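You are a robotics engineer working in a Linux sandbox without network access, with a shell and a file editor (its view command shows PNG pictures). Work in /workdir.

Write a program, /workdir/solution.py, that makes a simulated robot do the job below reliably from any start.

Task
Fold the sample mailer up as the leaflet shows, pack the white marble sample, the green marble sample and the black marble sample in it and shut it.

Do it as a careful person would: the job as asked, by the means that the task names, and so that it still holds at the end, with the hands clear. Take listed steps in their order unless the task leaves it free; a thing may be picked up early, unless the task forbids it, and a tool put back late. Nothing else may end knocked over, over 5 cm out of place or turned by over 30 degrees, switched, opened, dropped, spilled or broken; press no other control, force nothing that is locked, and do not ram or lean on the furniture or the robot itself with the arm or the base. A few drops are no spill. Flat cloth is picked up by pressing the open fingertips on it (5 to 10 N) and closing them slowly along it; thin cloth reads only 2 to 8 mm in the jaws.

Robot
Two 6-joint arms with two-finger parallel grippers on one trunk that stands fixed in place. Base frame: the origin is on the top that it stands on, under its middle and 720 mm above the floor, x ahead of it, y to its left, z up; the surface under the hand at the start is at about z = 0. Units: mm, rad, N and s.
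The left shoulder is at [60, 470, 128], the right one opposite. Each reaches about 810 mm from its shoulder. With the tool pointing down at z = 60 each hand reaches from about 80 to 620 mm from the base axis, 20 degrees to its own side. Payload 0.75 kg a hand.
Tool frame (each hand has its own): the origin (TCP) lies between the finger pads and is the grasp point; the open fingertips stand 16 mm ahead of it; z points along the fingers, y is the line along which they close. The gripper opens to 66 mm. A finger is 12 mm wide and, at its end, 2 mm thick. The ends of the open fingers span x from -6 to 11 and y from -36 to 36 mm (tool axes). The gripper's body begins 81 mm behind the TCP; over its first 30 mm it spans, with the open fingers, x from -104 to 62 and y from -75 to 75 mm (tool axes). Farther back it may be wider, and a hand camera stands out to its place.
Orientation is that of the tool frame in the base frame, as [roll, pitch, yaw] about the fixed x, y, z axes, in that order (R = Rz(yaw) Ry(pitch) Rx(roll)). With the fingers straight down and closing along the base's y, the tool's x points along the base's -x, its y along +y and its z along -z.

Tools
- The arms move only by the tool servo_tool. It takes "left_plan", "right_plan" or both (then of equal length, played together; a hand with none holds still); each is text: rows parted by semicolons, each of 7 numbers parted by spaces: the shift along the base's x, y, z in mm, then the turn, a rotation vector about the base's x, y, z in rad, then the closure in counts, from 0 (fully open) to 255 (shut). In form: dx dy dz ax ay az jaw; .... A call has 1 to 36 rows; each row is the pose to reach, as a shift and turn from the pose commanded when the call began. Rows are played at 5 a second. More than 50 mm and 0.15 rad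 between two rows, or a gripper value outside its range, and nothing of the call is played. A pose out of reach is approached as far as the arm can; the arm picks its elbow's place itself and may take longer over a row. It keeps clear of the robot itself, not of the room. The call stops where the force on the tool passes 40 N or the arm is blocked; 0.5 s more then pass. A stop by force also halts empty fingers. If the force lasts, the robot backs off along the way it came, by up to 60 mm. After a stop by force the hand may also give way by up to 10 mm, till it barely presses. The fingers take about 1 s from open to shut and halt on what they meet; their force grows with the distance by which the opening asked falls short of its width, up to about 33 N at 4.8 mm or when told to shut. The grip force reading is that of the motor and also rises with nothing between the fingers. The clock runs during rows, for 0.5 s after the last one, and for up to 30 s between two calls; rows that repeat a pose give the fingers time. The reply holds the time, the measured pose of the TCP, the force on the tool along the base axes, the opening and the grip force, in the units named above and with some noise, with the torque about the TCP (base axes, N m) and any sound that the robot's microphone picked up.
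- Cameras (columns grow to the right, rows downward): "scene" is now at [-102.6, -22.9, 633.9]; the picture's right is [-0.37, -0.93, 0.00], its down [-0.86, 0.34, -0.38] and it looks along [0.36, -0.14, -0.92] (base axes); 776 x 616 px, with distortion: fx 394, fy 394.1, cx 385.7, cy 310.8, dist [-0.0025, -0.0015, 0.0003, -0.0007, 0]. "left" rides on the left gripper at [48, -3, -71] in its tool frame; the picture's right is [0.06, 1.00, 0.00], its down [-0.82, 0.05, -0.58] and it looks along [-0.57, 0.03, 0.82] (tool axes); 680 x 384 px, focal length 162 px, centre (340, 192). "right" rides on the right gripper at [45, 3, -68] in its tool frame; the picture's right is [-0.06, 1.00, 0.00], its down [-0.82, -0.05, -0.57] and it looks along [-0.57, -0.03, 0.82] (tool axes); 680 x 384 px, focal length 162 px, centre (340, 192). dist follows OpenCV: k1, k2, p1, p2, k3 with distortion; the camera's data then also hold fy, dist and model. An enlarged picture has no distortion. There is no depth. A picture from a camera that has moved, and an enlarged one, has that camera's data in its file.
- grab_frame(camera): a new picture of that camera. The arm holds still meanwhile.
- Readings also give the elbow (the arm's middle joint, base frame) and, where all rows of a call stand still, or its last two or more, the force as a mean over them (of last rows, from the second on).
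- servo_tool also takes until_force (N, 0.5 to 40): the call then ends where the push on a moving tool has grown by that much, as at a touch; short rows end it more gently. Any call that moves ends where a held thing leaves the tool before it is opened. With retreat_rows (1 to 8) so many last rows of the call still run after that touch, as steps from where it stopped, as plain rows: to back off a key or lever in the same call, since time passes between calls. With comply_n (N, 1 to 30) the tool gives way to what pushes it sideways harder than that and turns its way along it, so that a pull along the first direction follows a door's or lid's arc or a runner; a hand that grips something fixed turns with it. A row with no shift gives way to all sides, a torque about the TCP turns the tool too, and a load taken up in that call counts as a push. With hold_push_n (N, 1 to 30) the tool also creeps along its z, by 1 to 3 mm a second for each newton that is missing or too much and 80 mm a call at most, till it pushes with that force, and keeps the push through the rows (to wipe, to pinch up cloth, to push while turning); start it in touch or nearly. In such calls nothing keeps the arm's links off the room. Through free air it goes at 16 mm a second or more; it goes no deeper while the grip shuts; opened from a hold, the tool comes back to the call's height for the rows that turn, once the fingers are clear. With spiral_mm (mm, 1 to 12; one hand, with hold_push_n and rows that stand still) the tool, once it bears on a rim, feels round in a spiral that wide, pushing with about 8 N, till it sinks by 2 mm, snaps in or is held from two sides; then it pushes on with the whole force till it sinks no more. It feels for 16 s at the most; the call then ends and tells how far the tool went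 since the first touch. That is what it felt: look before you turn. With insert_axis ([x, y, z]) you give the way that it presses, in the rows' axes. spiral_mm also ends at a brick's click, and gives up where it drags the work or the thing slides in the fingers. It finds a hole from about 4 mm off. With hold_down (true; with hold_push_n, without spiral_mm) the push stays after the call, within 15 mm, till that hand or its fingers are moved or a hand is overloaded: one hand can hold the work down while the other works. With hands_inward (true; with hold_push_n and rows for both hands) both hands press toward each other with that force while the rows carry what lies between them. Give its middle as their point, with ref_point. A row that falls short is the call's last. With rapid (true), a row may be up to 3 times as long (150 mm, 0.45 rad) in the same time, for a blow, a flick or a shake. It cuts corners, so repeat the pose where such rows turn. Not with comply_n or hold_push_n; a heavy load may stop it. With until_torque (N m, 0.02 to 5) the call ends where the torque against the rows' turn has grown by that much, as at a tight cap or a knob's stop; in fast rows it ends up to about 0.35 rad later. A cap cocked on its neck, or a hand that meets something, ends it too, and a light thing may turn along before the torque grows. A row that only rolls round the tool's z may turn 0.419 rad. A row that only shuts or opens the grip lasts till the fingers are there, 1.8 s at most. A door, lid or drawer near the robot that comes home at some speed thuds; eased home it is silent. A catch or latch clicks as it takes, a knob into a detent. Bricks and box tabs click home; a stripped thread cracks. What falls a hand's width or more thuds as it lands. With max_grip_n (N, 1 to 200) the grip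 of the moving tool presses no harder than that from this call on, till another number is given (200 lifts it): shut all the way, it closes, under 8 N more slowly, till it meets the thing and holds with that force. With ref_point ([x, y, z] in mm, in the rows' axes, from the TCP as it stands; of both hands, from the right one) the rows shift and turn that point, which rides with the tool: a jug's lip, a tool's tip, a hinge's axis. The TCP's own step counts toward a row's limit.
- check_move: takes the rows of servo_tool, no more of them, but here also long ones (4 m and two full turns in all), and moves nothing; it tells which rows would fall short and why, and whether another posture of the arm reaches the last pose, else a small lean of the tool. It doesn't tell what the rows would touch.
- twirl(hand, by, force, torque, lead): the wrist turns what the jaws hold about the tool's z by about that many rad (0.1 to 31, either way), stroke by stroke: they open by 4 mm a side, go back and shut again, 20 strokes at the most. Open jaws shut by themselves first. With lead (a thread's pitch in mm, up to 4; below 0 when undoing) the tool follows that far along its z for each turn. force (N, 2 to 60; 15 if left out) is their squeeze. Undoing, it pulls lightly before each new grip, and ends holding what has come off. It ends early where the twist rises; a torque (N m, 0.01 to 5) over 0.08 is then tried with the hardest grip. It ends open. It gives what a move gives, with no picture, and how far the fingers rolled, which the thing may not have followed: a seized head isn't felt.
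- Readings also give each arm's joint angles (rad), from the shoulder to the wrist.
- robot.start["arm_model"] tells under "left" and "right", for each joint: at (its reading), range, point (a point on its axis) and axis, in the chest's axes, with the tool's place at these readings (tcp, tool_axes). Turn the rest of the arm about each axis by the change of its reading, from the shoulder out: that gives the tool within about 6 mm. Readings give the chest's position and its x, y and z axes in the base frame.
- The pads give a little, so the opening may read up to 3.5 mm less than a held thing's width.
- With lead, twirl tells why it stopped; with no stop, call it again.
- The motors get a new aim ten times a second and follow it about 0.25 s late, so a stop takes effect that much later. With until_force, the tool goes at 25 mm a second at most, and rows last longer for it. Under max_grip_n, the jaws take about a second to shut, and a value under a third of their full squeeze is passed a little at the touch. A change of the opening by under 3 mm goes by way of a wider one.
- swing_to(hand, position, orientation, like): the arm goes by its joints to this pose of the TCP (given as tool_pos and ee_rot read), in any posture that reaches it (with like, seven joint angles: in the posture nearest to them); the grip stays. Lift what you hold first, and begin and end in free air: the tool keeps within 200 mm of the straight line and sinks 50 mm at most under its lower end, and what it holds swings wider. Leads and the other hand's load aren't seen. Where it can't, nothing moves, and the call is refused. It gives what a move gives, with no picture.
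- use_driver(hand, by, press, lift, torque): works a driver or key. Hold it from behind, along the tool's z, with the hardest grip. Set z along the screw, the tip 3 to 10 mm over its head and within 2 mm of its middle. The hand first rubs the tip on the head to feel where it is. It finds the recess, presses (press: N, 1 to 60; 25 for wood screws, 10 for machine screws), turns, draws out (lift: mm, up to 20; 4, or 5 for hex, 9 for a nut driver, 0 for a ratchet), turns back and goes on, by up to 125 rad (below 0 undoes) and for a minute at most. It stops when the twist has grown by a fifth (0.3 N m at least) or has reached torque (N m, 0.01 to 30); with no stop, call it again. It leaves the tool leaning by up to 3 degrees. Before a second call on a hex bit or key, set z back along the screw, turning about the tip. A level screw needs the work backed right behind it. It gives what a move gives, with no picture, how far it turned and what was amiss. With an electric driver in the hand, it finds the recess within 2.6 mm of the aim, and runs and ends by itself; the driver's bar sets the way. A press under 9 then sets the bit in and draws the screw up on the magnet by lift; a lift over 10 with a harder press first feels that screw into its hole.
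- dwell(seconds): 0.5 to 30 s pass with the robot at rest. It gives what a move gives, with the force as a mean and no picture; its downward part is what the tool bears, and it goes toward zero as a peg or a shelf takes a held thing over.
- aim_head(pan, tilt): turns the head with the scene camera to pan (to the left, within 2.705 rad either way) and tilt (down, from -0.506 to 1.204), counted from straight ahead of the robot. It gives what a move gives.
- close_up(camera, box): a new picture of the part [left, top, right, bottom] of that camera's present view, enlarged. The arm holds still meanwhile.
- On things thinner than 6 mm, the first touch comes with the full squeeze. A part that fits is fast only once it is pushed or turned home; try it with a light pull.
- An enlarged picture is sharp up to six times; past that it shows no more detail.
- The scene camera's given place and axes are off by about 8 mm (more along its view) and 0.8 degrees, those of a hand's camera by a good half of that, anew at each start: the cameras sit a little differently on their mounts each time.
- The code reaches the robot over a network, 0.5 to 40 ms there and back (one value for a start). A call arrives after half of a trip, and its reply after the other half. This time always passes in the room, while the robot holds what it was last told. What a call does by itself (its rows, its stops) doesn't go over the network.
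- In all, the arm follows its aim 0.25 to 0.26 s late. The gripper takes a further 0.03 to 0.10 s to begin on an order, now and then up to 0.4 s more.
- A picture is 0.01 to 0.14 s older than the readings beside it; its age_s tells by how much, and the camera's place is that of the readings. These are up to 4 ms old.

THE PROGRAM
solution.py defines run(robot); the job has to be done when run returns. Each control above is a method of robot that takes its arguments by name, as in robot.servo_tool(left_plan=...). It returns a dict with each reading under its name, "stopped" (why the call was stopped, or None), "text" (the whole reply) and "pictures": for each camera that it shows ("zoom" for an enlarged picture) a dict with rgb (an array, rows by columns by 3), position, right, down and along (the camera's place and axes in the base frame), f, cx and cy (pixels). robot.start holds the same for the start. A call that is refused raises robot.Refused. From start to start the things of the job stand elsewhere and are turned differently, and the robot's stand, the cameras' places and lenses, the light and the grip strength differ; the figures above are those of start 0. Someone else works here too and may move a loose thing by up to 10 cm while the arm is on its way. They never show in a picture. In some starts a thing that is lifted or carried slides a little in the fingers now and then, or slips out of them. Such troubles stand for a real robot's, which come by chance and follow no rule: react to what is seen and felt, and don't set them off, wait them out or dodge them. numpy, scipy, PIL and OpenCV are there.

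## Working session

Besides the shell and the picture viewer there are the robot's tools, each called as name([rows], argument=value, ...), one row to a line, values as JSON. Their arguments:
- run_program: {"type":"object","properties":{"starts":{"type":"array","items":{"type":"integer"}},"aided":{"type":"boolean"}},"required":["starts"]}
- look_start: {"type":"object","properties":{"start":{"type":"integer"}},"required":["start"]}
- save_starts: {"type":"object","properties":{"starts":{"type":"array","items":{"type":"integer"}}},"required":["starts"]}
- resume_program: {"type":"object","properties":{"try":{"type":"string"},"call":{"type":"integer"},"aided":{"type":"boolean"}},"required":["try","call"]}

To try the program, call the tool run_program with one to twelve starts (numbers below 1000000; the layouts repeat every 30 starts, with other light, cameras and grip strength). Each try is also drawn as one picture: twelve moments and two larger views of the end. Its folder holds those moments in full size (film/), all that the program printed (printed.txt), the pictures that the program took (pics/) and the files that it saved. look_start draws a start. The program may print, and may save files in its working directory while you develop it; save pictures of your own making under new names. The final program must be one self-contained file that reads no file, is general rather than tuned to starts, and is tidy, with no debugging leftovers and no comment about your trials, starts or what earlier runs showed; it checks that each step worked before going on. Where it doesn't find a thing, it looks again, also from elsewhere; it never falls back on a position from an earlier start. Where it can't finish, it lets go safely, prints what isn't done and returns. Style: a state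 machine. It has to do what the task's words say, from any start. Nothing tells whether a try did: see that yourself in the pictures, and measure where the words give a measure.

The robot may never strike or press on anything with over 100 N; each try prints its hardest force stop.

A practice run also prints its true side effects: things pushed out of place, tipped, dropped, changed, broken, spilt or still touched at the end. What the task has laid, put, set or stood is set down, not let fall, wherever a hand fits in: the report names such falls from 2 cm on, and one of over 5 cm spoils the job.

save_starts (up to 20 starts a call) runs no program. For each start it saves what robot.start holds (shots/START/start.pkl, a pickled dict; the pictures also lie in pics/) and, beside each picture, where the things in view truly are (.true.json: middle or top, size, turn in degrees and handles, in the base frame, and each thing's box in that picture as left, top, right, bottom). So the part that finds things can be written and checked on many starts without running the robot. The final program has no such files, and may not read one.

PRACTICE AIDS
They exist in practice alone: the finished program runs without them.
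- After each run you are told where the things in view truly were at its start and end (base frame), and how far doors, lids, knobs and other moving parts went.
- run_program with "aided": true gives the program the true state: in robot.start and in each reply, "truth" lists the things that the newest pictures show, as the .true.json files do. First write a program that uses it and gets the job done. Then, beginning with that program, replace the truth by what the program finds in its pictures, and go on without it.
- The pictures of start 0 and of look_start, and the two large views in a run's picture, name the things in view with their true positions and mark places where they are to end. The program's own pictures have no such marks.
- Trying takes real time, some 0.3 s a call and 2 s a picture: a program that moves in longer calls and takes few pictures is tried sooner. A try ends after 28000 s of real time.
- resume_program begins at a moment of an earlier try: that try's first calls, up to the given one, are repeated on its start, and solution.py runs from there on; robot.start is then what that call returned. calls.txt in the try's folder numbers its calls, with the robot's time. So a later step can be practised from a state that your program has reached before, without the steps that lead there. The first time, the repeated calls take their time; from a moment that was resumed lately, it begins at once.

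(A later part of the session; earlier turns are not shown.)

```bash
cd /workdir && wc -l src/* && cat dev/r1.py && cat mk && grep -n "def straddle" -A32 src/f_moves.py && grep -n "def from_side" -A16 src/f_moves.py && grep -n "def parking" -A32 src/e_room.py
```

```text
  415 src/a_base.py
  114 src/b_shape.py
  137 src/c_cameras.py
  225 src/d_seeing.py
  115 src/e_room.py
  156 src/f_moves.py
  747 src/g_job.py
 1909 total
WATCH = {'wait': 1}
#!/bin/bash
# usage: ./mk [dev files appended]
cd /workdir; cat src/[a-g]_*.py > solution.py; for f in "$@"; do cat dev/$f >> solution.py; done; python3 -m py_compile solution.py
89:def straddle(hand, v, z, lean, gap, push=(0, 0)):
90-    """The hand across its side wall, with the inner fingertip at v and z."""
91-    return Pose(beside(hand, -15, v + gap / 2 * cos(lean), z - gap / 2 * sin(lean)), from_side(hand, lean, 180),
92-                gap, beside(hand, 0, *push))
93-
94-
95-def rolling_pose(hand, angle):
96-    """The inner finger on the side wall's inner half, turned so far from upright; the outer finger backs the wall."""
97-    radius, behind = np.interp(angle, (0, 90, 180), (47, 41, 42)), np.interp(angle, (0, 90), (3, 1.5))
98-    v = np.interp(angle, (0, 90), (WALL_V, WALL_V - 7)) - radius * sin(angle) + behind * cos(angle)
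99-    lean = np.interp(angle, (90, 150, 160), (22, 4, 0))
100-    return straddle(hand, v, RIM_Z + radius * cos(angle) + behind * sin(angle), lean,
101-                    min(OPEN, (np.interp(angle, (120, 160), (96, 94)) - v) / cos(lean)),
102-                    (-2 * cos(angle) * (angle < 90), -2 * sin(angle) * (angle < 130)))
103-
104-
105-def wing_pose(hand, angle, gap):
106-    """The fingers on both faces of a wing of the upright lid."""
107-    return Pose(beside(hand, LID_AT - 27 * sin(angle), WING_V + 27 * cos(angle), 122),
108-                from_side(hand, 30, -90, angle - 90), gap)
109-
110-
111-def fork_pose(hand, u, v, gap):
112-    """The fingers on both faces of the upright lid, from its side."""
113-    return Pose(beside(hand, u, v, 118), from_side(hand, 60, 90), gap)
114-
115-
116-def closing_lean(lid):
117-    return np.interp(lid, (20, 70), (0, 28))
118-
119-
120-def closing_pose(hand, lid, tuck, radius, slack=0):
121-    """One fingertip on the lid and the other on the tuck flap, so far from the crease between them."""
9:def from_side(hand, lean, roll, toward=-90):
10-    """Axes of a hand that leans in from its own side of the mailer; the right hand mirrors the left."""
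11-    return leaning(lean, toward, roll) if hand == 'left' else leaning(lean, -toward, 180 - roll)
12-
13-
14-def beside(hand, u, v, z):
15-    """A point on the hand's own side of the mailer."""
16-    return vec(u, SIDE[hand] * v, z)
17-
18-
19-def sweep(first, last, steps):
20-    return np.linspace(first, last, steps + 1)[1:]
21-
22-
23-class Crease:
24-    """A crease seen along its length. Its panel folds from flat toward the heading `inward`."""
25-
54:    def parking(self):
55-        """Three free places for the samples, side by side and left of where the mailer is folded."""
56-        spots = [Frame(x, 266, 90) for x in (-8, 52, 112)]
57-        return [self.place_for(SAMPLE * (1, 1.6, 0), spot, ([0], range(-16, 25, 8), [0])) for spot in spots]
58-
59-    def middle(self, others):
60-        """A free place between the arms, away from the other places given."""
61-        spots = [Frame(x, y) for x in range(200, 301, 25) for y in range(-10, 91, 25)]
62-        return max(spots, key=lambda spot: min(110, self.clearance(spot.origin),
63-                                               *(norm(spot.origin - other.origin) for other in others))
64-                   - .1 * norm(spot.origin - (230, 40, 0)))
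65-
66-    def strain(self, arm, pose):
67-        """0 for a pose that the arm takes with ease; more near its joints' ends, the robot's pole or other things."""
68-        joints = arm.posture(pose)
69-        at, axes, _ = arm.forward(joints + arm.joint_error)
70-        miss = norm(at + arm.shift + TIP_AHEAD * axes[:, 2] - pose.at)
71-        spare = min((joints - arm.range[:, 0]).min(), (arm.range[:, 1] - joints).min())
72-        stretch = norm((pose.at - WRIST_BEHIND * pose.axes[:, 2] - arm.points[0])[:2])
73-        corners = pose.at + HAND_CORNERS @ pose.axes.T
74-        from_pole = np.linalg.norm(corners[:, :2], axis=1).min() - POLE
75-        return (10 * max(0, miss - 2) + 150 * max(0, .3 - spare) + max(0, stretch - 550) + max(0, 35 - from_pole)
76-                + .25 * self.crowding(corners, 0))
77-
78-    def way_for_blank(self, arms, start, goal):
79-        """The next place to slide the blank to: the goal, or one from which it gets there past other things."""
80-        def cost(stops):
81-            legs = list(zip(stops, stops[1:]))
82-            if not all(grips_for(arms, *leg) for leg in legs):
83-                return np.inf
84-            swept = np.array([frame.world(BLANK_RIM) for leg in legs for frame in between(*leg, 8)[1:]])
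85-            turned_alone = sum(abs(a.step_to(b)[2]) for a, b in legs if len(grips_for(arms, a, b)) < 2)
86-            length = sum(60 + norm(a.step_to(b) * (1, 1, 2)) for a, b in legs)
```

```bash
cd /workdir && cat src/g_job.py
```

```text
# ---------------------------------------------------------------- the job

COLOURS = ('white', 'green', 'black')
PLACES_IN_MAILER = (-27, 27, 0)
EARS = [hand + end for hand in HANDS for end in (' front ear', ' back ear')]
WINGS = [hand + ' wing' for hand in HANDS]
SWINGS = {'front': (0, 88), 'back': (0, 96), 'lid': (-20, 96), 'tuck': (-8, 100), 'ear': (-24, 96), 'wing': (0, 108),
          'outer': (0, 92), 'top': (0, 92), 'inner': (0, 100)}
SIGHTS = [((40, 110, 90), 0, -90, -90), ((30, 20, 70), 5, -10, -90), ((-20, 30, 70), 40, 0, -90),
          ((85, 60, 70), 35, 30, -150), ((35, 30, 90), 30, -90, -90), ((10, 20, 70), 35, -130, -30),
          ((70, 20, 70), 40, -180, -90), ((110, 10, 90), 10, -150, 0), ((50, 130, 60), 40, -30, -90)]


def all_but(samples, colour):
    return [frame for name, frame in samples.items() if name != colour]


class Job:
    """The state machine. Each state looks whether its step is done; if not, it works at it and is entered again."""

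    def __init__(self, robot):
        self.body = Body(robot)
        self.arms, self.eyes = self.body.arms, Eyes(self.body)
        self.mailer = self.room = self.wall_place = self.side_place = self.carried = None
        self.calibrated, self.worked, self.clicked = set(), set(), set()
        self.spots, self.packed, self.packing, self.filled, self.lid_down = [], [], None, 0., False
        self.states = [(self.survey, 3, 'finding the mailer and the samples'),
                       (self.clear_table, 18, 'making room for the mailer'),
                       (self.fetch_blank, 9, 'sliding the blank between the arms'),
                       (self.calibrate_arms, 4, 'calibrating the arms'),
                       (self.find_room, 3, 'choosing where to fold'),
                       (self.fetch_blank, 5, 'sliding the blank to that place'),
                       (self.front_wall, 9, 'raising the front wall'),
                       (self.back_wall, 7, 'raising the back wall'),
                       (self.turn_mailer, 5, 'turning the mailer square'),
                       (self.ears, 6, 'folding the ears in'),
                       (self.side_walls, 7, 'rolling and locking the side walls'),
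                       (self.pack, 12, 'packing the samples'),
                       (self.close_up_samples, 4, 'pushing the samples together'),
                       (self.tuck_flap, 3, 'bending the tuck flap'),
                       (self.lid, 5, 'shutting the lid')]

    def run(self):
        for index, (state, tries, _) in enumerate(self.states):
            trouble = 'it did not take'
            for _ in range(tries + 1):
                try:
                    if state():
                        break
                except Failed as failure:
                    trouble = failure
                    self.let_go()
            else:
                self.let_go()
                print('Not done: %s (%s).' % ('; '.join(step[2] for step in self.states[index:]), trouble))
                return
        print('The mailer is folded, packed and shut.')

    # ------------------------------------------------------------ helpers

    def move(self, **manner):
        self.body.move(self.mailer.frame, **manner)

    def travel(self, height, **poses):
        self.body.travel(self.mailer.frame, height, **poses)

    def here(self, hand):
        return self.mailer.frame.local(self.arms[hand].goal.at)

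    def go_home(self, *hands, height=120):
        self.body.travel(height=height, exact=False, **{hand: HOME[hand] for hand in hands or HANDS})

    def let_go(self):
        """Put back what is carried, open the fingers and take the hands away."""
        for hand, arm in self.arms.items():
            steps = [lambda: self.body.move(linger=2, squeeze=200, **{hand: Pose(arm.at, gap=min(OPEN, arm.gap + 18))}),
                     lambda: self.body.draw_back(hand, 60),
                     lambda: self.body.move(**{hand: Pose((*arm.at[:2], max(arm.at[2], 130)))}),
                     lambda: self.go_home(hand, height=160), lambda: self.body.swing(hand, HOME[hand])]
            if self.carried and self.carried[0] == hand:
                steps.insert(0, lambda: self.set_down(*self.carried, 95))
            for step in steps if norm(arm.at - HOME[hand].at) > 30 else []:
                try:
                    step()
                except Failed:
                    continue
        self.carried = None

    def look(self, *creases):
        """Find the mailer and the angles of the named creases, and return all its angles."""
        creases = {name: SWINGS[name.split()[-1]] for name in creases}
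        mailer = self.mailer
        for pan in (0, *Eyes.PANS):
            around = mailer.frame.world(block(-150, 290, -235, 235))
            mailer, bare = fit_mailer(self.eyes.close_chart(np.vstack([around, *mailer.solids()]), 1.25, pan),
                                      mailer, creases, 4)
            if bare < 1500:
                self.mailer = mailer
                return mailer.angles
            mailer = search_mailer(self.eyes.overview(pan), self.mailer, range(-180, 180, 6))
        raise Failed('the mailer is not to be seen')

    def look_by_hand(self, hand, creases):
        """Measure creases that do not show from above with a hand's camera, from where that hand is."""
        around = self.mailer.frame.world(block(-260, 260, -520, 160) * (1, SIDE[hand], 1))
        self.mailer.angles = fit_mailer(self.eyes.hand_chart(hand, around, 2), self.mailer, creases)[0].angles

    def expect(self, angles):
        self.mailer.angles.update(angles)

    def check_pinch(self, hand, what):
        if not 1 < self.arms[hand].gap < 6:
            raise Failed('the %s hand has no hold on the %s' % (hand, what))

    def hold_down(self, hand, u, v, axes, force, height=70):
        """Press the mailer to the table with the shut fingertips."""
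        self.travel(height, **{hand: Pose((u, v, CARD + 12), axes, SHUT)})
        self.move(step=5, **{hand: Pose((u, v, CARD + 3))})
        self.body.touch_down(hand)
        self.body.press(hand, force)

    def release(self, hand):
        """Leave a hold made by hold_down."""
        self.body.lift(6, hand)
        self.body.draw_back(hand, 30)

    def slide(self, goal, grips, axes):
        """Slide the mailer to the goal under shut fingertips."""
        start = self.mailer.frame
        self.travel(70, **{hand: Pose(grip + 18 * UP, axes(hand, start), SHUT) for hand, grip in grips.items()})
        self.body.touch_down(*grips)
        steps = 1 + int(max(norm(goal.world(grip) - start.world(grip)) for grip in grips.values()) / 35)
        for frame in between(start, goal, steps)[1:]:
            self.mailer.frame = frame
            self.body.rub(9, **{hand: Pose(frame.world(grip), frame.axes @ axes(hand, frame))
                                for hand, grip in grips.items()})
        self.body.lift(20, *grips)

    # ------------------------------------------------------------ samples

    def look_closely(self, hand, colour, frame, within):
        """Where the hand's camera finds the sample that should lie at the frame."""
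        chart = self.eyes.hand_chart(hand, frame.world(block(-85, 85, -85, 85)), 1.5)
        for fit, found, seen in find_samples(chart, 5, 0 if hand in self.calibrated else 6):
            seen = Frame(seen.x, seen.y, frame.yaw + wrap(seen.yaw - frame.yaw, 180))
            if fit > (.62 if found == colour else .8) and seen.near(frame, within, 20):
                return seen
        raise Failed('the %s sample is not where it was seen' % colour)

    def pick(self, hand, colour, frame, grip, others):
        """Take up a sample, looking at it twice on the way down."""
        body, arm = self.body, self.arms[hand]
        around = Pose(grip.at, grip.axes, opening_for(frame, others))
        body.travel(frame, 70, exact=False, **{hand: short_of(around, 58)})
        seen = self.look_closely(hand, colour, frame, 50)
        if hand not in self.calibrated and not seen.near(frame, 12):
            self.go_home(hand)
            if self.eyes.samples([colour])[colour].near(frame, 5):
                arm.adopt(frame.origin - seen.origin)
            raise Failed('the cameras do not agree on the %s sample' % colour)
        body.move(seen, step=12, **{hand: above(grip, 26)})
        frame = self.look_closely(hand, colour, seen, 12)
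        body.move(frame, **{hand: above(grip, 22)})
        body.settle(hand, within=2)
        body.move(frame, step=6, **{hand: above(grip, 2)})
        body.touch_down(hand)
        body.lift(4, hand)
        body.move(linger=5, **{hand: Pose(gap=SHUT)})
        if not 29 < arm.gap < 38:
            raise Failed('the fingers missed the %s sample' % colour)
        self.carried = hand, frame, grip

    def check_hold(self, hand):
        if self.arms[hand].gap < 25:
            self.carried = None
            raise Failed('the sample slipped out of the fingers')

    def set_down(self, hand, frame, grip, height, gap=50):
        """Carry the sample over the height to the frame, set it down by touch and open the fingers."""
        self.check_hold(hand)
        self.body.travel(frame, height, exact=False, **{hand: above(grip, height - grip.at[2])})
        self.check_hold(hand)
        self.body.move(frame, step=14, **{hand: above(grip, 12)})
        self.body.settle(hand)
        self.check_hold(hand)
        self.body.touch_down(hand)
        self.body.move(linger=3, **{hand: [Pose(self.arms[hand].at), Pose(gap=gap)]})
        self.carried = None
        self.body.move(step=14, **{hand: Pose(self.arms[hand].goal.at + 24 * UP)})

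    def parked(self, frame):
        return any(frame.near(spot, 35) and abs(wrap(frame.yaw - spot.yaw, 180)) < 25 for spot in self.spots)

    def strain(self, hand, frame, grip):
        pose = grip.after(HOME[hand], frame)
        return max(self.room.strain(self.arms[hand], each) for each in (pose, short_of(pose, 58)))

    def park(self, colour, samples):
        """Move a sample to a free parking spot or, if the left hand cannot do that, into the left hand's reach."""
        others = all_but(samples, colour)
        spot = max(self.spots, key=lambda each: min([45] + [norm(each.origin - other.origin) for other in others]))
        choices = []
        for hand in HANDS:
            for frame in (samples[colour], samples[colour].moved((0, 0, 180))):
                for pitch in (7, -7, 20, -20, 32, -32):
                    to_spot = hand == 'left' and self.strain(hand, spot, sample_grip(pitch)) < 10
                    choices += [(self.strain(hand, frame, sample_grip(pitch, bank)) + .3 * abs(pitch - 3)
                                 + .8 * abs(bank) + 14 * (not to_spot), hand, frame, pitch, bank, to_spot)
                                for bank in (0, 9, -9)]
        _, hand, frame, pitch, bank, to_spot = min(choices, key=lambda choice: choice[0])
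        self.pick(hand, colour, frame, sample_grip(pitch, bank), others)
        grip, middle = sample_grip(pitch), self.room.middle(others)
        if to_spot:
            self.body.travel(Frame(190, 170, spot.yaw), 42, exact=False, **{hand: above(grip, 37)})
        else:
            spot = min((middle.moved((0, 0, frame.yaw + yaw)) for yaw in range(-60, 61, 20)),
                       key=lambda each: self.strain(hand, each, grip) + .1 * abs(each.yaw - frame.yaw))
        self.set_down(hand, spot, grip, 42)
        self.go_home(hand)

    # ------------------------------------------------------------ states

    def survey(self):
        for hand in HANDS:
            self.body.swing(hand, HOME[hand])
        chart = self.eyes.overview()
        self.mailer = fit_mailer(chart, search_mailer(chart, Mailer(Frame()), range(-180, 180, 6)), {})[0]
        self.mailer.frame = self.eyes.level(self.mailer.frame) or self.mailer.frame
        self.look()
        self.find_room()
        self.spots = self.room.parking()
        return True

    def find_room(self):
        """Chart what else is on the table, and choose the places for the folding."""
        chart = self.eyes.overview()
        to_move = [frame.world(SAMPLE) for frame in self.eyes.samples(COLOURS).values() if not self.parked(frame)]
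        self.room = Room(chart, self.mailer.solids() + to_move, self.arms)
        self.wall_place = self.room.place_for(ROOM_FOR_WALLS, Frame(200, 0, 38),
                                              (range(-16, 17, 8), range(-48, 9, 8), (-4, 0, 4)))
        self.side_place = self.room.place_for(ROOM_FOR_SIDES, Frame(215, 0, 0),
                                              (range(-20, 21, 5), range(-30, 21, 10), [0]))
        return True

    def clear_table(self):
        samples = self.eyes.samples(COLOURS)
        waiting = [colour for colour in COLOURS if not self.parked(samples[colour])]
        if waiting:
            self.park(max(waiting, key=lambda colour: (opening_for(samples[colour], all_but(samples, colour)),
                                                       samples[colour].y)), samples)
        return not waiting

    def fetch_blank(self):
        self.look()
        if self.mailer.frame.near(self.wall_place, 10, 4):
            return True
        goal = self.room.way_for_blank(self.arms, self.mailer.frame, self.wall_place)
        grips = grips_for(self.arms, self.mailer.frame, goal)
        if not grips:
            raise Failed('the blank is out of reach')
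        self.slide(goal, grips, lambda hand, frame: frame.axes.T @ DOWN)
        self.go_home(*grips, height=60)

    def calibrate_arms(self):
        """Show each hand's camera the flat blank from several poses, and learn the arm's errors from that."""
        self.look()
        blank = self.eyes.level(self.mailer.frame)
        if not blank:
            raise Failed('the edges of the blank are not to be seen')
        for hand in [hand for hand in HANDS if hand not in self.calibrated]:
            arm, sightings, miss = self.arms[hand], [], np.inf
            for at, lean, roll, toward in SIGHTS:
                pose = Pose(beside(hand, *at), from_side(hand, lean, roll, toward), OPEN)
                self.body.move(step=45, turn_step=7, linger=1,
                               **{hand: self.body.route(hand, Frame(blank.x, blank.y), pose, 0)})
                picture = self.body.picture(hand)
                view, agree = place_camera(hand_view(arm, picture), blank)
                if agree > 70:
                    sightings.append(sighting(arm, View(picture), view))
                    miss = calibrate(arm, sightings)
                    arm.goal = Pose(arm.at, arm.axes, OPEN)
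            self.go_home(hand, height=90)
            if len(sightings) < 6 or miss > 1.5:
                raise Failed('the %s camera\'s views of the blank do not agree' % hand)
            self.calibrated.add(hand)
        common = np.mean([arm.shift for arm in self.arms.values()], 0) * (1, 1, 0)
        for part in (self.eyes, *self.arms.values()):
< truncated lines 290-454 >
...ey=lambda each: self.strain(each, self.mailer.frame, front_wall_pose(each)))
        self.grip_front_wall(hand)
        self.mailer.frame = self.side_place
        self.move(step=10, turn_step=2, linger=1, **{hand: front_wall_pose(hand)})
        self.free_front_wall(hand)
        self.go_home(hand)
        return True

    def grip_front_wall(self, hand):
        around = front_wall_pose(hand, -5, 40)
        self.travel(90, **{hand: short_of(around, 50)})
        self.move(step=12, **{hand: around})
        self.move(step=3, linger=3, **{hand: [front_wall_pose(hand, 0, 12), Pose(gap=SHUT)]})
        self.check_pinch(hand, 'front wall')

    def free_front_wall(self, hand):
        self.move(step=2, linger=1, **{hand: [front_wall_pose(hand)]
                                       + [front_wall_pose(hand, 1.5, gap) for gap in (0, 6, 10, 15, 22, 36)]})
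        self.body.draw_back(hand, 55)

    def grip_tuck_flap(self, hand, angle):
        """Take the top of the leaning back wall and lid and pull them upright, again if the mailer slides along."""
        wall = Crease(WALL_U, SIDE[hand] * 48, 180)

        def pose(a, gap, force=0, aside=0):
            return Pose(wall.point(TUCK_U - WALL_U + 22, a) + beside(hand, 0, aside, 0),
                        rot_y(90 - a) @ from_side(hand, 30, 90), gap, -force * wall.along(a))

        self.travel(150, **{hand: pose(angle, 60, aside=110)})
        self.move(step=15, **{hand: pose(angle, 60)})
        self.move(linger=3, **{hand: [pose(angle, gap) for gap in (45, 30, 20, 10, 0)]})
        self.check_pinch(hand, 'tuck flap')
        self.move(**{hand: pose(angle, SHUT, 6)})
        self.expect({'back': 86})
        for _ in range(4):
            before = self.mailer.frame
            self.move(step=5, linger=1, **{hand: pose(90, SHUT, 8)})
            self.look('back', OTHER[hand] + ' outer')
            if self.mailer.frame.near(before, 5):
                break

    def free_tuck_flap(self, hand):
        self.move(linger=1, **{hand: [Pose(gap=gap) for gap in (0, 6, 10, 15, 22, 36, 50)]})
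        self.move(**{hand: [Pose(self.here(hand) + beside(hand, u, 110, z)) for u, z in ((0, 0), (-80, -60))]})

    def raise_side(self, hand):
        """Tip the mailer a little by its front wall, slip a finger under the side flap and raise that."""
        holder, length = OTHER[hand], EDGE_V - WALL_V
        lever = Lever(self.body, self.mailer.frame, hand, Crease(-30, SIDE[hand] * WALL_V, -90 * SIDE[hand]),
                      from_side(hand, 56, 0), brace=0)
        level = Pose(self.here(holder), from_side(holder, 16, 90))
        pivot, tilt = beside(holder, 0, WALL_V, 0), rot_x(6 * SIDE[hand])
        self.travel(60, **{hand: lever.pose(length + 14, 4)})
        self.move(turn_step=2, linger=1, **{holder: Pose(pivot + tilt @ (level.at - pivot), tilt @ level.axes)})
        lever.follow([(length - 18, 4)], step=8)
        self.move(turn_step=3, **{holder: level})
        self.body.press(holder, 12)
        lever.follow([(np.interp(a, (4, 32), (length - 18, 64)), a, 0, 1) for a in sweep(4, 88, 12)], step=8)
        self.body.wait(3)
        lever.follow([(64, a) for a in (70, 55, 40, 30)] + [(length + 20, 28)], step=14)
        self.expect({hand + ' outer': 44})

    def roll_side(self, hand, curled):
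        """Push the raised side upright and roll its inner half over the ears. It may be curled from a former try."""
        crease = Crease(0, WALL_V, -90)
        if curled:
            stages = (20, 80, 48), (35, 46, 48), (50, 42, 48), (65, 42, 44), (78, 42, 38), (88, 42, 28)
            way = [straddle(hand, *crease.point(radius, a, -3)[1:] + OPEN * vec(-cos(lean), sin(lean)), lean, OPEN)
                   for a, radius, lean in stages]
            self.travel(90, **{hand: way[0]})
            self.move(step=8, **{hand: way})
        else:
            stages = ((15, 140, SHUT), (18, 120, SHUT), (35, 115, SHUT), (50, 110, 20), (65, 106, 45),
                      (80, 106, OPEN), (90, 106, OPEN))
            self.travel(70, **{hand: straddle(hand, 235, 70, 20, SHUT)})
            self.move(step=14, **{hand: [straddle(hand, *crease.point(radius, a, -3)[1:], 22, gap)
                                         for a, radius, gap in stages]})
        self.move(step=8, **{hand: [rolling_pose(hand, a) for a in range(100 if curled else 10, 131, 10)]})

    def lock_side(self, hand):
        """Pinch the rolled wall together and stroke its inner half down until its tabs click home."""
        def pinch(z, gap, force=0):
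            return Pose(beside(hand, -15, 85, z), from_side(hand, 0, 180), gap, -force * UP)

        self.move(step=8, **{hand: [rolling_pose(hand, a) for a in sweep(130, 160, 8)]})
        self.body.heard = ''
        for _ in range(6):
            self.move(step=2, linger=5, squeeze=18, **{hand: pinch(20, SHUT)})
            self.move(linger=1, **{hand: pinch(20, 16)})
            self.move(linger=4, squeeze=7, **{hand: pinch(20, SHUT)})
            self.move(step=2, linger=1, **{hand: [pinch(19, SHUT, 6), pinch(16, SHUT, 10)]})
            self.move(linger=3, **{hand: pinch(18, 20)})
            if 'click' in self.body.heard:
                self.clicked.add(hand)
                break
        self.move(linger=1, squeeze=200, **{hand: pinch(18, 32)})
        self.move(**{hand: pinch(80, 32)})
        self.expect({hand + ' outer': 90, hand + ' top': 82, hand + ' inner': 98, 'front': 88,
                     hand + ' front ear': 90, hand + ' back ear': 90})

    def marble_between(self, low_v, high_v):
        """How many square millimetres of marble show in a strip of the mailer."""
        return self.eyes.grey_area(self.mailer.frame.world(block(-48, 48, low_v, high_v) + (CARD + 16) * UP))

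    def pack(self):
        """Lay two samples in, push them apart, and lay the third between them."""
        self.look('back')
        filled = self.marble_between(-76, 76)
        if self.packing and filled > self.filled + 900:
            self.packed.append(self.packing)
        self.packing, self.filled = None, filled
        waiting = [colour for colour in COLOURS if colour not in self.packed]
        if not waiting:
            return True
        if self.recentre():
            return False
        samples, colour = self.eyes.samples(waiting), waiting[0]
        if not self.parked(samples[colour]):
            return self.park(colour, samples)
        frame, grip = samples[colour], sample_grip()
        frame = Frame(frame.x, frame.y, 90 + wrap(frame.yaw - 90, 180))
        self.pick('left', colour, frame, grip, all_but(samples, colour))
        self.packing = colour
        self.body.travel(frame, 42, exact=False, left=Pose((-80, 0, 42), grip.axes))
        self.check_hold('left')
        self.travel(42, exact=False, left=Pose((-10, 160, 42), grip.axes))
        place = Frame(*self.mailer.frame.world((3, PLACES_IN_MAILER[len(self.packed)], 0))[:2], self.mailer.frame.yaw)
        self.set_down('left', place, above(grip, CARD), 82, 41)
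        if len(self.packed) == 1:
            self.move(linger=3, left=Pose((1, 0, 30), gap=SHUT))
            self.move(step=8, linger=2, left=[Pose((2, 0, 9))] + [Pose(gap=gap) for gap in (15, 25, 35, 43, 50)])
            self.move(linger=1, left=Pose(gap=42))
        self.move(left=Pose(self.here('left') * (0, 1, 0) + (-8, 0, 90)))
        self.go_home('left')

    def close_up_samples(self):
        """Push the outer samples to the middle one, so that the lid's wings find room beside them."""
        self.look('back')
        if 'samples' in self.worked and max(self.marble_between(67, 77), self.marble_between(-77, -67)) < 200:
            return True
        stages = (0, 73, 26), (0, 73, 14), (0, 61, 14), (0, 62, 30)
        for side in (1, -1):
            self.travel(85, left=nudging_pose(side, -10, 66, 40))
            self.move(step=5, left=[nudging_pose(side, *stage) for stage in stages])
            self.move(left=nudging_pose(side, -10, 50, 85))
        self.worked.add('samples')
        self.go_home('left')

    def at_lid(self, pose):
        """A pose at the upright lid, carried over to the lid as it leans."""
        back, lid = self.mailer.angles['back'], self.mailer.angles['lid']
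        hinge, lean = vec(LID_AT, 0, RIM_Z), rot_y(90 - back - lid)
        return Pose(hinge + (RIM_Z * cos(back), 0, 0) + lean @ (pose.at - hinge), lean @ pose.axes, pose.gap)

    def grip_wing(self, hand, angle):
        """Pinch a wing, and set the lid upright by it."""
        around = self.at_lid(wing_pose(hand, angle, 44))
        self.travel(170, **{hand: short_of(around, 50)})
        self.move(step=12, **{hand: around})
        self.move(step=2, linger=4, **{hand: wing_pose(hand, angle, SHUT)})
        self.check_pinch(hand, 'wing')
        self.expect({'back': 90, 'lid': 0})

    def free_wing(self, hand, angle):
        self.move(linger=3, **{hand: wing_pose(hand, angle, 24)})
        self.body.draw_back(hand, 60)

    def tuck_flap(self):
        """Break the tuck flap's crease while the other hand holds the lid by a wing."""
        angles = self.look('lid', 'tuck', *WINGS)
        if angles['tuck'] > 33:
            return True
        if self.recentre():
            return False
        crease = Crease(LID_AT, 55, 180, RIM_Z + LID_LENGTH)

        def pose(a, gap, aside=0):
            return Pose(crease.point(26, 90 + a) + (0, aside, 0), rot_y(-a) @ from_side('left', 80, 90), gap)

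        wing, tuck = max(angles['right wing'], 0), max(angles['tuck'] - 5, 0)
        self.grip_wing('right', wing)
        self.travel(190, left=pose(tuck, 50, 85))
        self.move(step=15, left=pose(tuck, 50))
        self.move(linger=4, left=Pose(gap=SHUT))
        self.check_pinch('left', 'tuck flap')
        self.move(step=6, left=[pose(a, SHUT) for a in sweep(tuck, 105, 10)])
        self.move(left=[pose(a, SHUT) for a in sweep(105, 60, 3)])
        self.move(linger=3, left=Pose(gap=24))
        self.move(left=pose(60, 24, 95))
        self.expect({'tuck': 47})
        self.free_wing('right', wing)
        self.go_home(height=170)

    def lid(self):
        """Fold the wings in, bring the lid down with its tuck flap inside the front wall, and press it home."""
        angles = self.look('lid', 'tuck', *WINGS)
        if angles['lid'] > 35:
            angles = self.look_from_side()
        lowered = angles['back'] + angles['lid'] - 90
        outside = {hand: angles[hand + ' wing'] for hand in ('right', 'left') if angles[hand + ' wing'] < 55}
        if lowered > 50 and outside:
            raise Failed('a wing is outside the mailer')
        if lowered > 73 and self.lid_down:
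            return True
        if lowered < 12 and self.recentre():
            return False
        if lowered > 73:
            self.travel(130, right=pressing_pose(100))
        elif lowered > 35 and not outside:
            self.lower_lid(lowered)
        else:
            self.fold_wings(outside)
            self.lower_lid(0)
        self.press_lid()

    def fold_wings(self, outside):
        """Fold both wings in, first bending those that stand out at the given angles. The left hand keeps the lid."""
        for hand in ('right', 'left'):
            if hand in outside:
                self.grip_wing(hand, outside[hand])
            else:
                self.fold_wing_flat(hand)
        if outside:
            self.move(**{hand: [wing_pose(hand, a, SHUT) for a in sweep(outside[hand], 55, 4)] for hand in outside})
        for hand in outside:
            self.move(**{hand: [wing_pose(hand, a, SHUT) for a in (*sweep(55, 104, 4), *sweep(104, 55, 4))]})
        for hand in outside:
            self.free_wing(hand, 55)
            self.fold_wing_flat(hand)
        self.free_lid('right')

    def fold_wing_flat(self, hand):
        """Slide the open fingers over the lid's edge, so that they fold its wing nearly flat against it."""
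        self.travel(135, **{hand: self.at_lid(fork_pose(hand, 50, 135, 40))})
        self.move(step=8, **{hand: self.at_lid(fork_pose(hand, 50, 45, 40))})
        self.move(step=2, linger=5, **{hand: fork_pose(hand, 53, 45, 12)})
        self.expect({'back': 90, 'lid': 0, hand + ' wing': 94})

    def free_lid(self, hand):
        """Open the fingers only as they draw back, lest the wing's edge wedge against them."""
        self.move(step=3, **{hand: [fork_pose(hand, *stage) for stage in ((51, 47, 26), (50, 56, 30), (48, 66, 44))]})
        self.move(step=10, **{hand: fork_pose(hand, 48, 135, 44)})

    def lower_lid(self, lid):
        """Catch the lid and its tuck flap between the right hand's fingers and steer the flap into the mailer."""
        def follow(*stages):
            self.move(step=6, right=[closing_pose('right', *stage) for stage in stages])

        def lower(first, last):
            follow(*((a, np.interp(a, (36, 56, 63, 73), (104, 110, 111, 108)), np.interp(a, (63, 73), (38, 32)))
                     for a in sweep(first, last, int(abs(last - first)) // 7 + 2)))

        self.travel(215 if lid < 35 else 160, right=above(closing_pose('right', lid, 42, 32, 16), 12))
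        follow((lid, 42, 32, 16), (lid, 65, 34, 8), (lid, 85, 36, 4), (lid, 100, 38, 2))
        if lid < 35:
            self.free_lid('left')
            self.go_home('left', height=135)
            lower(lid, 48)
            self.check_wings(48)
        lower(max(lid, 48), 73)
        lean = closing_lean(73)
        on_lid = self.here('right') + self.arms['right'].goal.gap / 2 * vec(cos(lean), 0, sin(lean))
        self.move(step=5, right=Pose(on_lid - (OPEN / 2, 0, 3), pressing_pose(0).axes, OPEN))

    def press_lid(self):
        """Press the lid home with one fingertip, and feel whether it goes down to the rim."""
        self.lid_down = False
        self.move(step=5, right=[pressing_pose(68, 3), pressing_pose(62, 5)])
        self.body.wait(8)
        self.lid_down = self.arms['right'].at[2] < RIM_Z + 5
        self.move(step=4, right=pressing_pose(85))
        self.move(right=Pose((-53, -60, 150)))
        self.expect({'lid': 180 - self.mailer.angles['back'], 'tuck': 88})
        self.go_home('right', height=150)

    def check_wings(self, lid):
        """See that the wings of the lid, lowered so far, have gone in between the side walls."""
        self.expect({'lid': lid, 'tuck': 106})
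        place, angles = self.mailer.frame, self.look(*WINGS)
        if min(angles[wing] for wing in WINGS) < 55:
            raise Failed('a wing has caught on its side wall')
        if self.mailer.frame.near(place, 8, 3):
            self.mailer.frame = place

    def look_from_side(self):
        """Measure a lowered lid with the left hand's camera; from above, shut and ajar look alike."""
        self.travel(170, left=Pose((0, 170, 170), from_side('left', 60, 90), OPEN))
        self.look_by_hand('left', {'lid': (32, 100), 'tuck': (40, 100)})
        self.go_home('left', height=170)
        return self.mailer.angles


def run(robot):
    Job(robot).run()
```

```bash
cd /workdir && sed -n 288,458p src/g_job.py
```

```text
        common = np.mean([arm.shift for arm in self.arms.values()], 0) * (1, 1, 0)
        for part in (self.eyes, *self.arms.values()):
            part.adopt(-common)
        self.mailer.frame = blank.moved(-common)
        return True

    def front_wall(self):
        """Pry the front wall up, then bend it well past upright so that it springs back to about upright."""
        angle = self.look('front')['front']
        if angle > 55 and 'front' in self.worked:
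            return True
        self.hold_down('left', 0 if angle < 22 else 20, -50, leaning(35, 205), 15 if angle < 22 else 12)
        wall = Crease(-WALL_U, -55, 0)
        if angle < 22:
            lever = Lever(self.body, self.mailer.frame, 'right', wall, leaning(56, 0))
            lever.pry_up(-FRONT_U - WALL_U, 10, 44, 78)
            lever.follow([(44, 60), (44, 40), (75, 35)], step=12)
            self.expect({'front': 44})
        else:
            lever = Lever(self.body, self.mailer.frame, 'right', wall, leaning(40, 0), SHUT, 0)
            self.travel(70, right=lever.pose(80, 12))
            lever.follow([(46, 12)] + [(44, a) for a in sweep(12, 140, 13)], step=12)
            lever.follow([(44, 157, 0, 2)], step=3)
            self.body.wait(5)
            lever.follow([(44, a) for a in sweep(159, 45, 8)] + [(80, 35)], step=12)
            self.worked.add('front')
            self.expect({'front': 88})
        self.release('left')
        self.go_home()

    def back_wall(self):
        """Lift the back wall by the tuck flap, then bend it well past upright from behind."""
        angle = self.look('back')['back']
        if angle > 68:
            return True
        if not self.mailer.frame.near(self.wall_place, 40, 12):
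            return self.slide_by_sides(self.wall_place)
        if angle < 35:
            self.lift_back_wall()
        else:
            self.bend_back_wall()
        self.go_home()

    def lift_back_wall(self):
        wall, tuck = Crease(WALL_U, 30, 180), Crease(TUCK_U, 30, 180)
        self.hold_down('right', 160, 5, leaning(30, 60, 180), 16, 90)
        lever = Lever(self.body, self.mailer.frame, 'left', tuck, leaning(56, 180))
        lever.pry_up(TUCK[0][0] - TUCK_U, 11, 28, 30)
        lever.gap = SHUT
        lever.follow([(28, 30)], step=8, linger=3)
        self.check_pinch('left', 'tuck flap')
        radius = norm((self.mailer.frame.local(self.arms['left'].at) - lever.offset - tuck.at)[::2]) + 3

        def lifting(a):
            bend = np.clip(a, 34, 102)
            return Pose(wall.point(TUCK_U - WALL_U, a) + radius * tuck.along(max(bend, a)) + lever.offset,
                        leaning(90 - bend, 180), SHUT, wall.facing(a))

        self.release('right')
        self.hold_down('right', -12, -138, leaning(38, 90, 180), 20, 90)
        self.move(step=12, left=[lifting(a) for a in sweep(0, 110, 8)])
        self.body.wait(2)
        self.move(step=12, left=[lifting(a) for a in sweep(110, 60, 6)])
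        self.move(linger=2, left=Pose(gap=40))
        self.body.draw_back('left', 45)
        self.move(left=Pose((230, 170, 190)))
        self.expect({'back': 52})
        self.release('right')

    def bend_back_wall(self):
        wall = Crease(WALL_U, 0, 180)

        def pushing(a, force=0):
            return Pose(wall.point(46, a, -2), leaning(np.interp(a, (70, 125), (66, 30)), 180), SHUT,
                        force * wall.facing(a))

        self.hold_down('right', -12, -138, leaning(38, 90, 180), 20, 90)
        self.travel(170, left=Pose((260, 0, 150), leaning(50, 180), SHUT))
        self.move(left=[Pose((225, 0, 45), leaning(66, 180)), Pose((110, 0, 45))])
        self.move(step=10, linger=1, left=[pushing(a) for a in range(55, 131, 15)] + [pushing(140, 3), pushing(148, 8)])
        self.body.wait(5)
        self.move(step=10, left=[pushing(a) for a in range(140, 64, -15)] + [Pose((150, 0, 50))])
        self.expect({'back': 82})
        self.release('right')
        self.move(left=[Pose((190, 30, 70)), Pose((170, 200, 100), leaning(30, 180))])

    def slide_by_sides(self, goal):
        """Slide the mailer by its two side flaps."""
        grips = {hand: beside(hand, -15, 182, 0) for hand in HANDS}
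        self.slide(goal, grips, lambda hand, frame: from_side(hand, 10, 0))
        self.go_home()

    def turn_mailer(self):
        self.look('back', *EARS)
        if self.mailer.frame.near(self.side_place, 8, 3):
            return True
        self.slide_by_sides(self.side_place)

    def ears(self):
        """Bend the ears of one side far in, while the other hand holds the base down."""
        angles = self.look('back', *EARS)
        flat = [name for name in EARS if angles[name] < 60]
        if not flat:
            return True
        if not self.mailer.frame.near(self.side_place, 25, 8):
            return self.slide_by_sides(self.side_place)
        hand = flat[0].split()[0]
        holder, axes = OTHER[hand], from_side(OTHER[hand], 16, 180)
        self.travel(85, **{holder: Pose(beside(holder, -13, 190, 85), axes, SHUT)})
        self.hold_down(holder, -13, SIDE[holder] * 25, axes, 14, 85)
        for name, end, first in ((hand + ' front ear', -1, -30), (hand + ' back ear', 1, -20)):
            if name in flat:
                self.bend_ear(hand, end, min(first, angles[name]))
                self.expect({name: 78})
                if end < 0:
                    self.move(**{hand: Pose(beside(hand, 0, 160, 190), from_side(hand, 48, 145))})
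                    self.look_by_hand(hand, {name: (-80, 96)})
        self.move(**{holder: [Pose(self.here(holder) + beside(holder, 0, v, z))
                              for v, z in ((0, 0), (0, 15), (25, 45), (55, 75), (190, 80))]})
        self.go_home()

    def bend_ear(self, hand, end, angle):
        """Come in past the tip of an ear that stands at the angle, and sweep it round its crease."""
        start, last = ear_pose(hand, end, angle), 141 - end
        start.at[0] = end * (WALL_U + 19 - 56 * sin(angle))
        self.travel(70, **{hand: Pose(start.at + beside(hand, 0, 35, 0), start.axes, SHUT)})
        self.move(step=12, **{hand: start})
        if norm(self.arms[hand].at - self.arms[hand].goal.at) > 9:
            raise Failed('the %s hand ran into an ear' % hand)
        self.move(step=10, **{hand: [ear_pose(hand, end, a, 1) for a in np.linspace(angle, last, 14)]})
        self.body.wait(5)
        self.move(step=12, **{hand: [ear_pose(hand, end, a) for a in sweep(last, 60, 5)]
                              + [Pose(ear_pose(hand, end, 60).at + beside(hand, 0, 45, 30))]})

    def side_walls(self):
        """Raise a side wall, roll it over the ears and press its tabs into their slots."""
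        panels = [hand + part for hand in HANDS if hand not in self.clicked for part in (' outer', ' top', ' inner')]
        angles = self.look('back', *panels, *(hand + ' outer' for hand in self.clicked))
        self.clicked = {hand for hand in self.clicked if angles[hand + ' outer'] > 75}
        if len(self.clicked) == 2:
            return True
        hand = 'left' if 'right' in self.clicked else 'right'
        holder, flat = OTHER[hand], angles[hand + ' outer'] < 25
        curled = not flat and angles[hand + ' top'] + angles[hand + ' inner'] > 70
        if self.recentre():
            return False
        if flat or self.clicked:
            self.grip_front_wall(holder)
        if flat:
            self.raise_side(hand)
        if self.clicked:
            self.roll_side(hand, curled)
            self.lock_side(hand)
        elif not flat:
            self.grip_tuck_flap(holder, angles['back'])
            self.roll_side(hand, curled)
            self.free_tuck_flap(holder)
            self.grip_front_wall(holder)
            self.lock_side(hand)
        self.free_front_wall(holder)
        self.go_home()

    def recentre(self):
        """If the mailer has strayed from its place, draw it back by its front wall. Returns whether it had."""
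        if self.mailer.frame.near(self.side_place, 25, 8):
            return False
        hand = min(HANDS, key=lambda each: self.strain(each, self.mailer.frame, front_wall_pose(each)))
        self.grip_front_wall(hand)
        self.mailer.frame = self.side_place
        self.move(step=10, turn_step=2, linger=1, **{hand: front_wall_pose(hand)})
        self.free_front_wall(hand)
```

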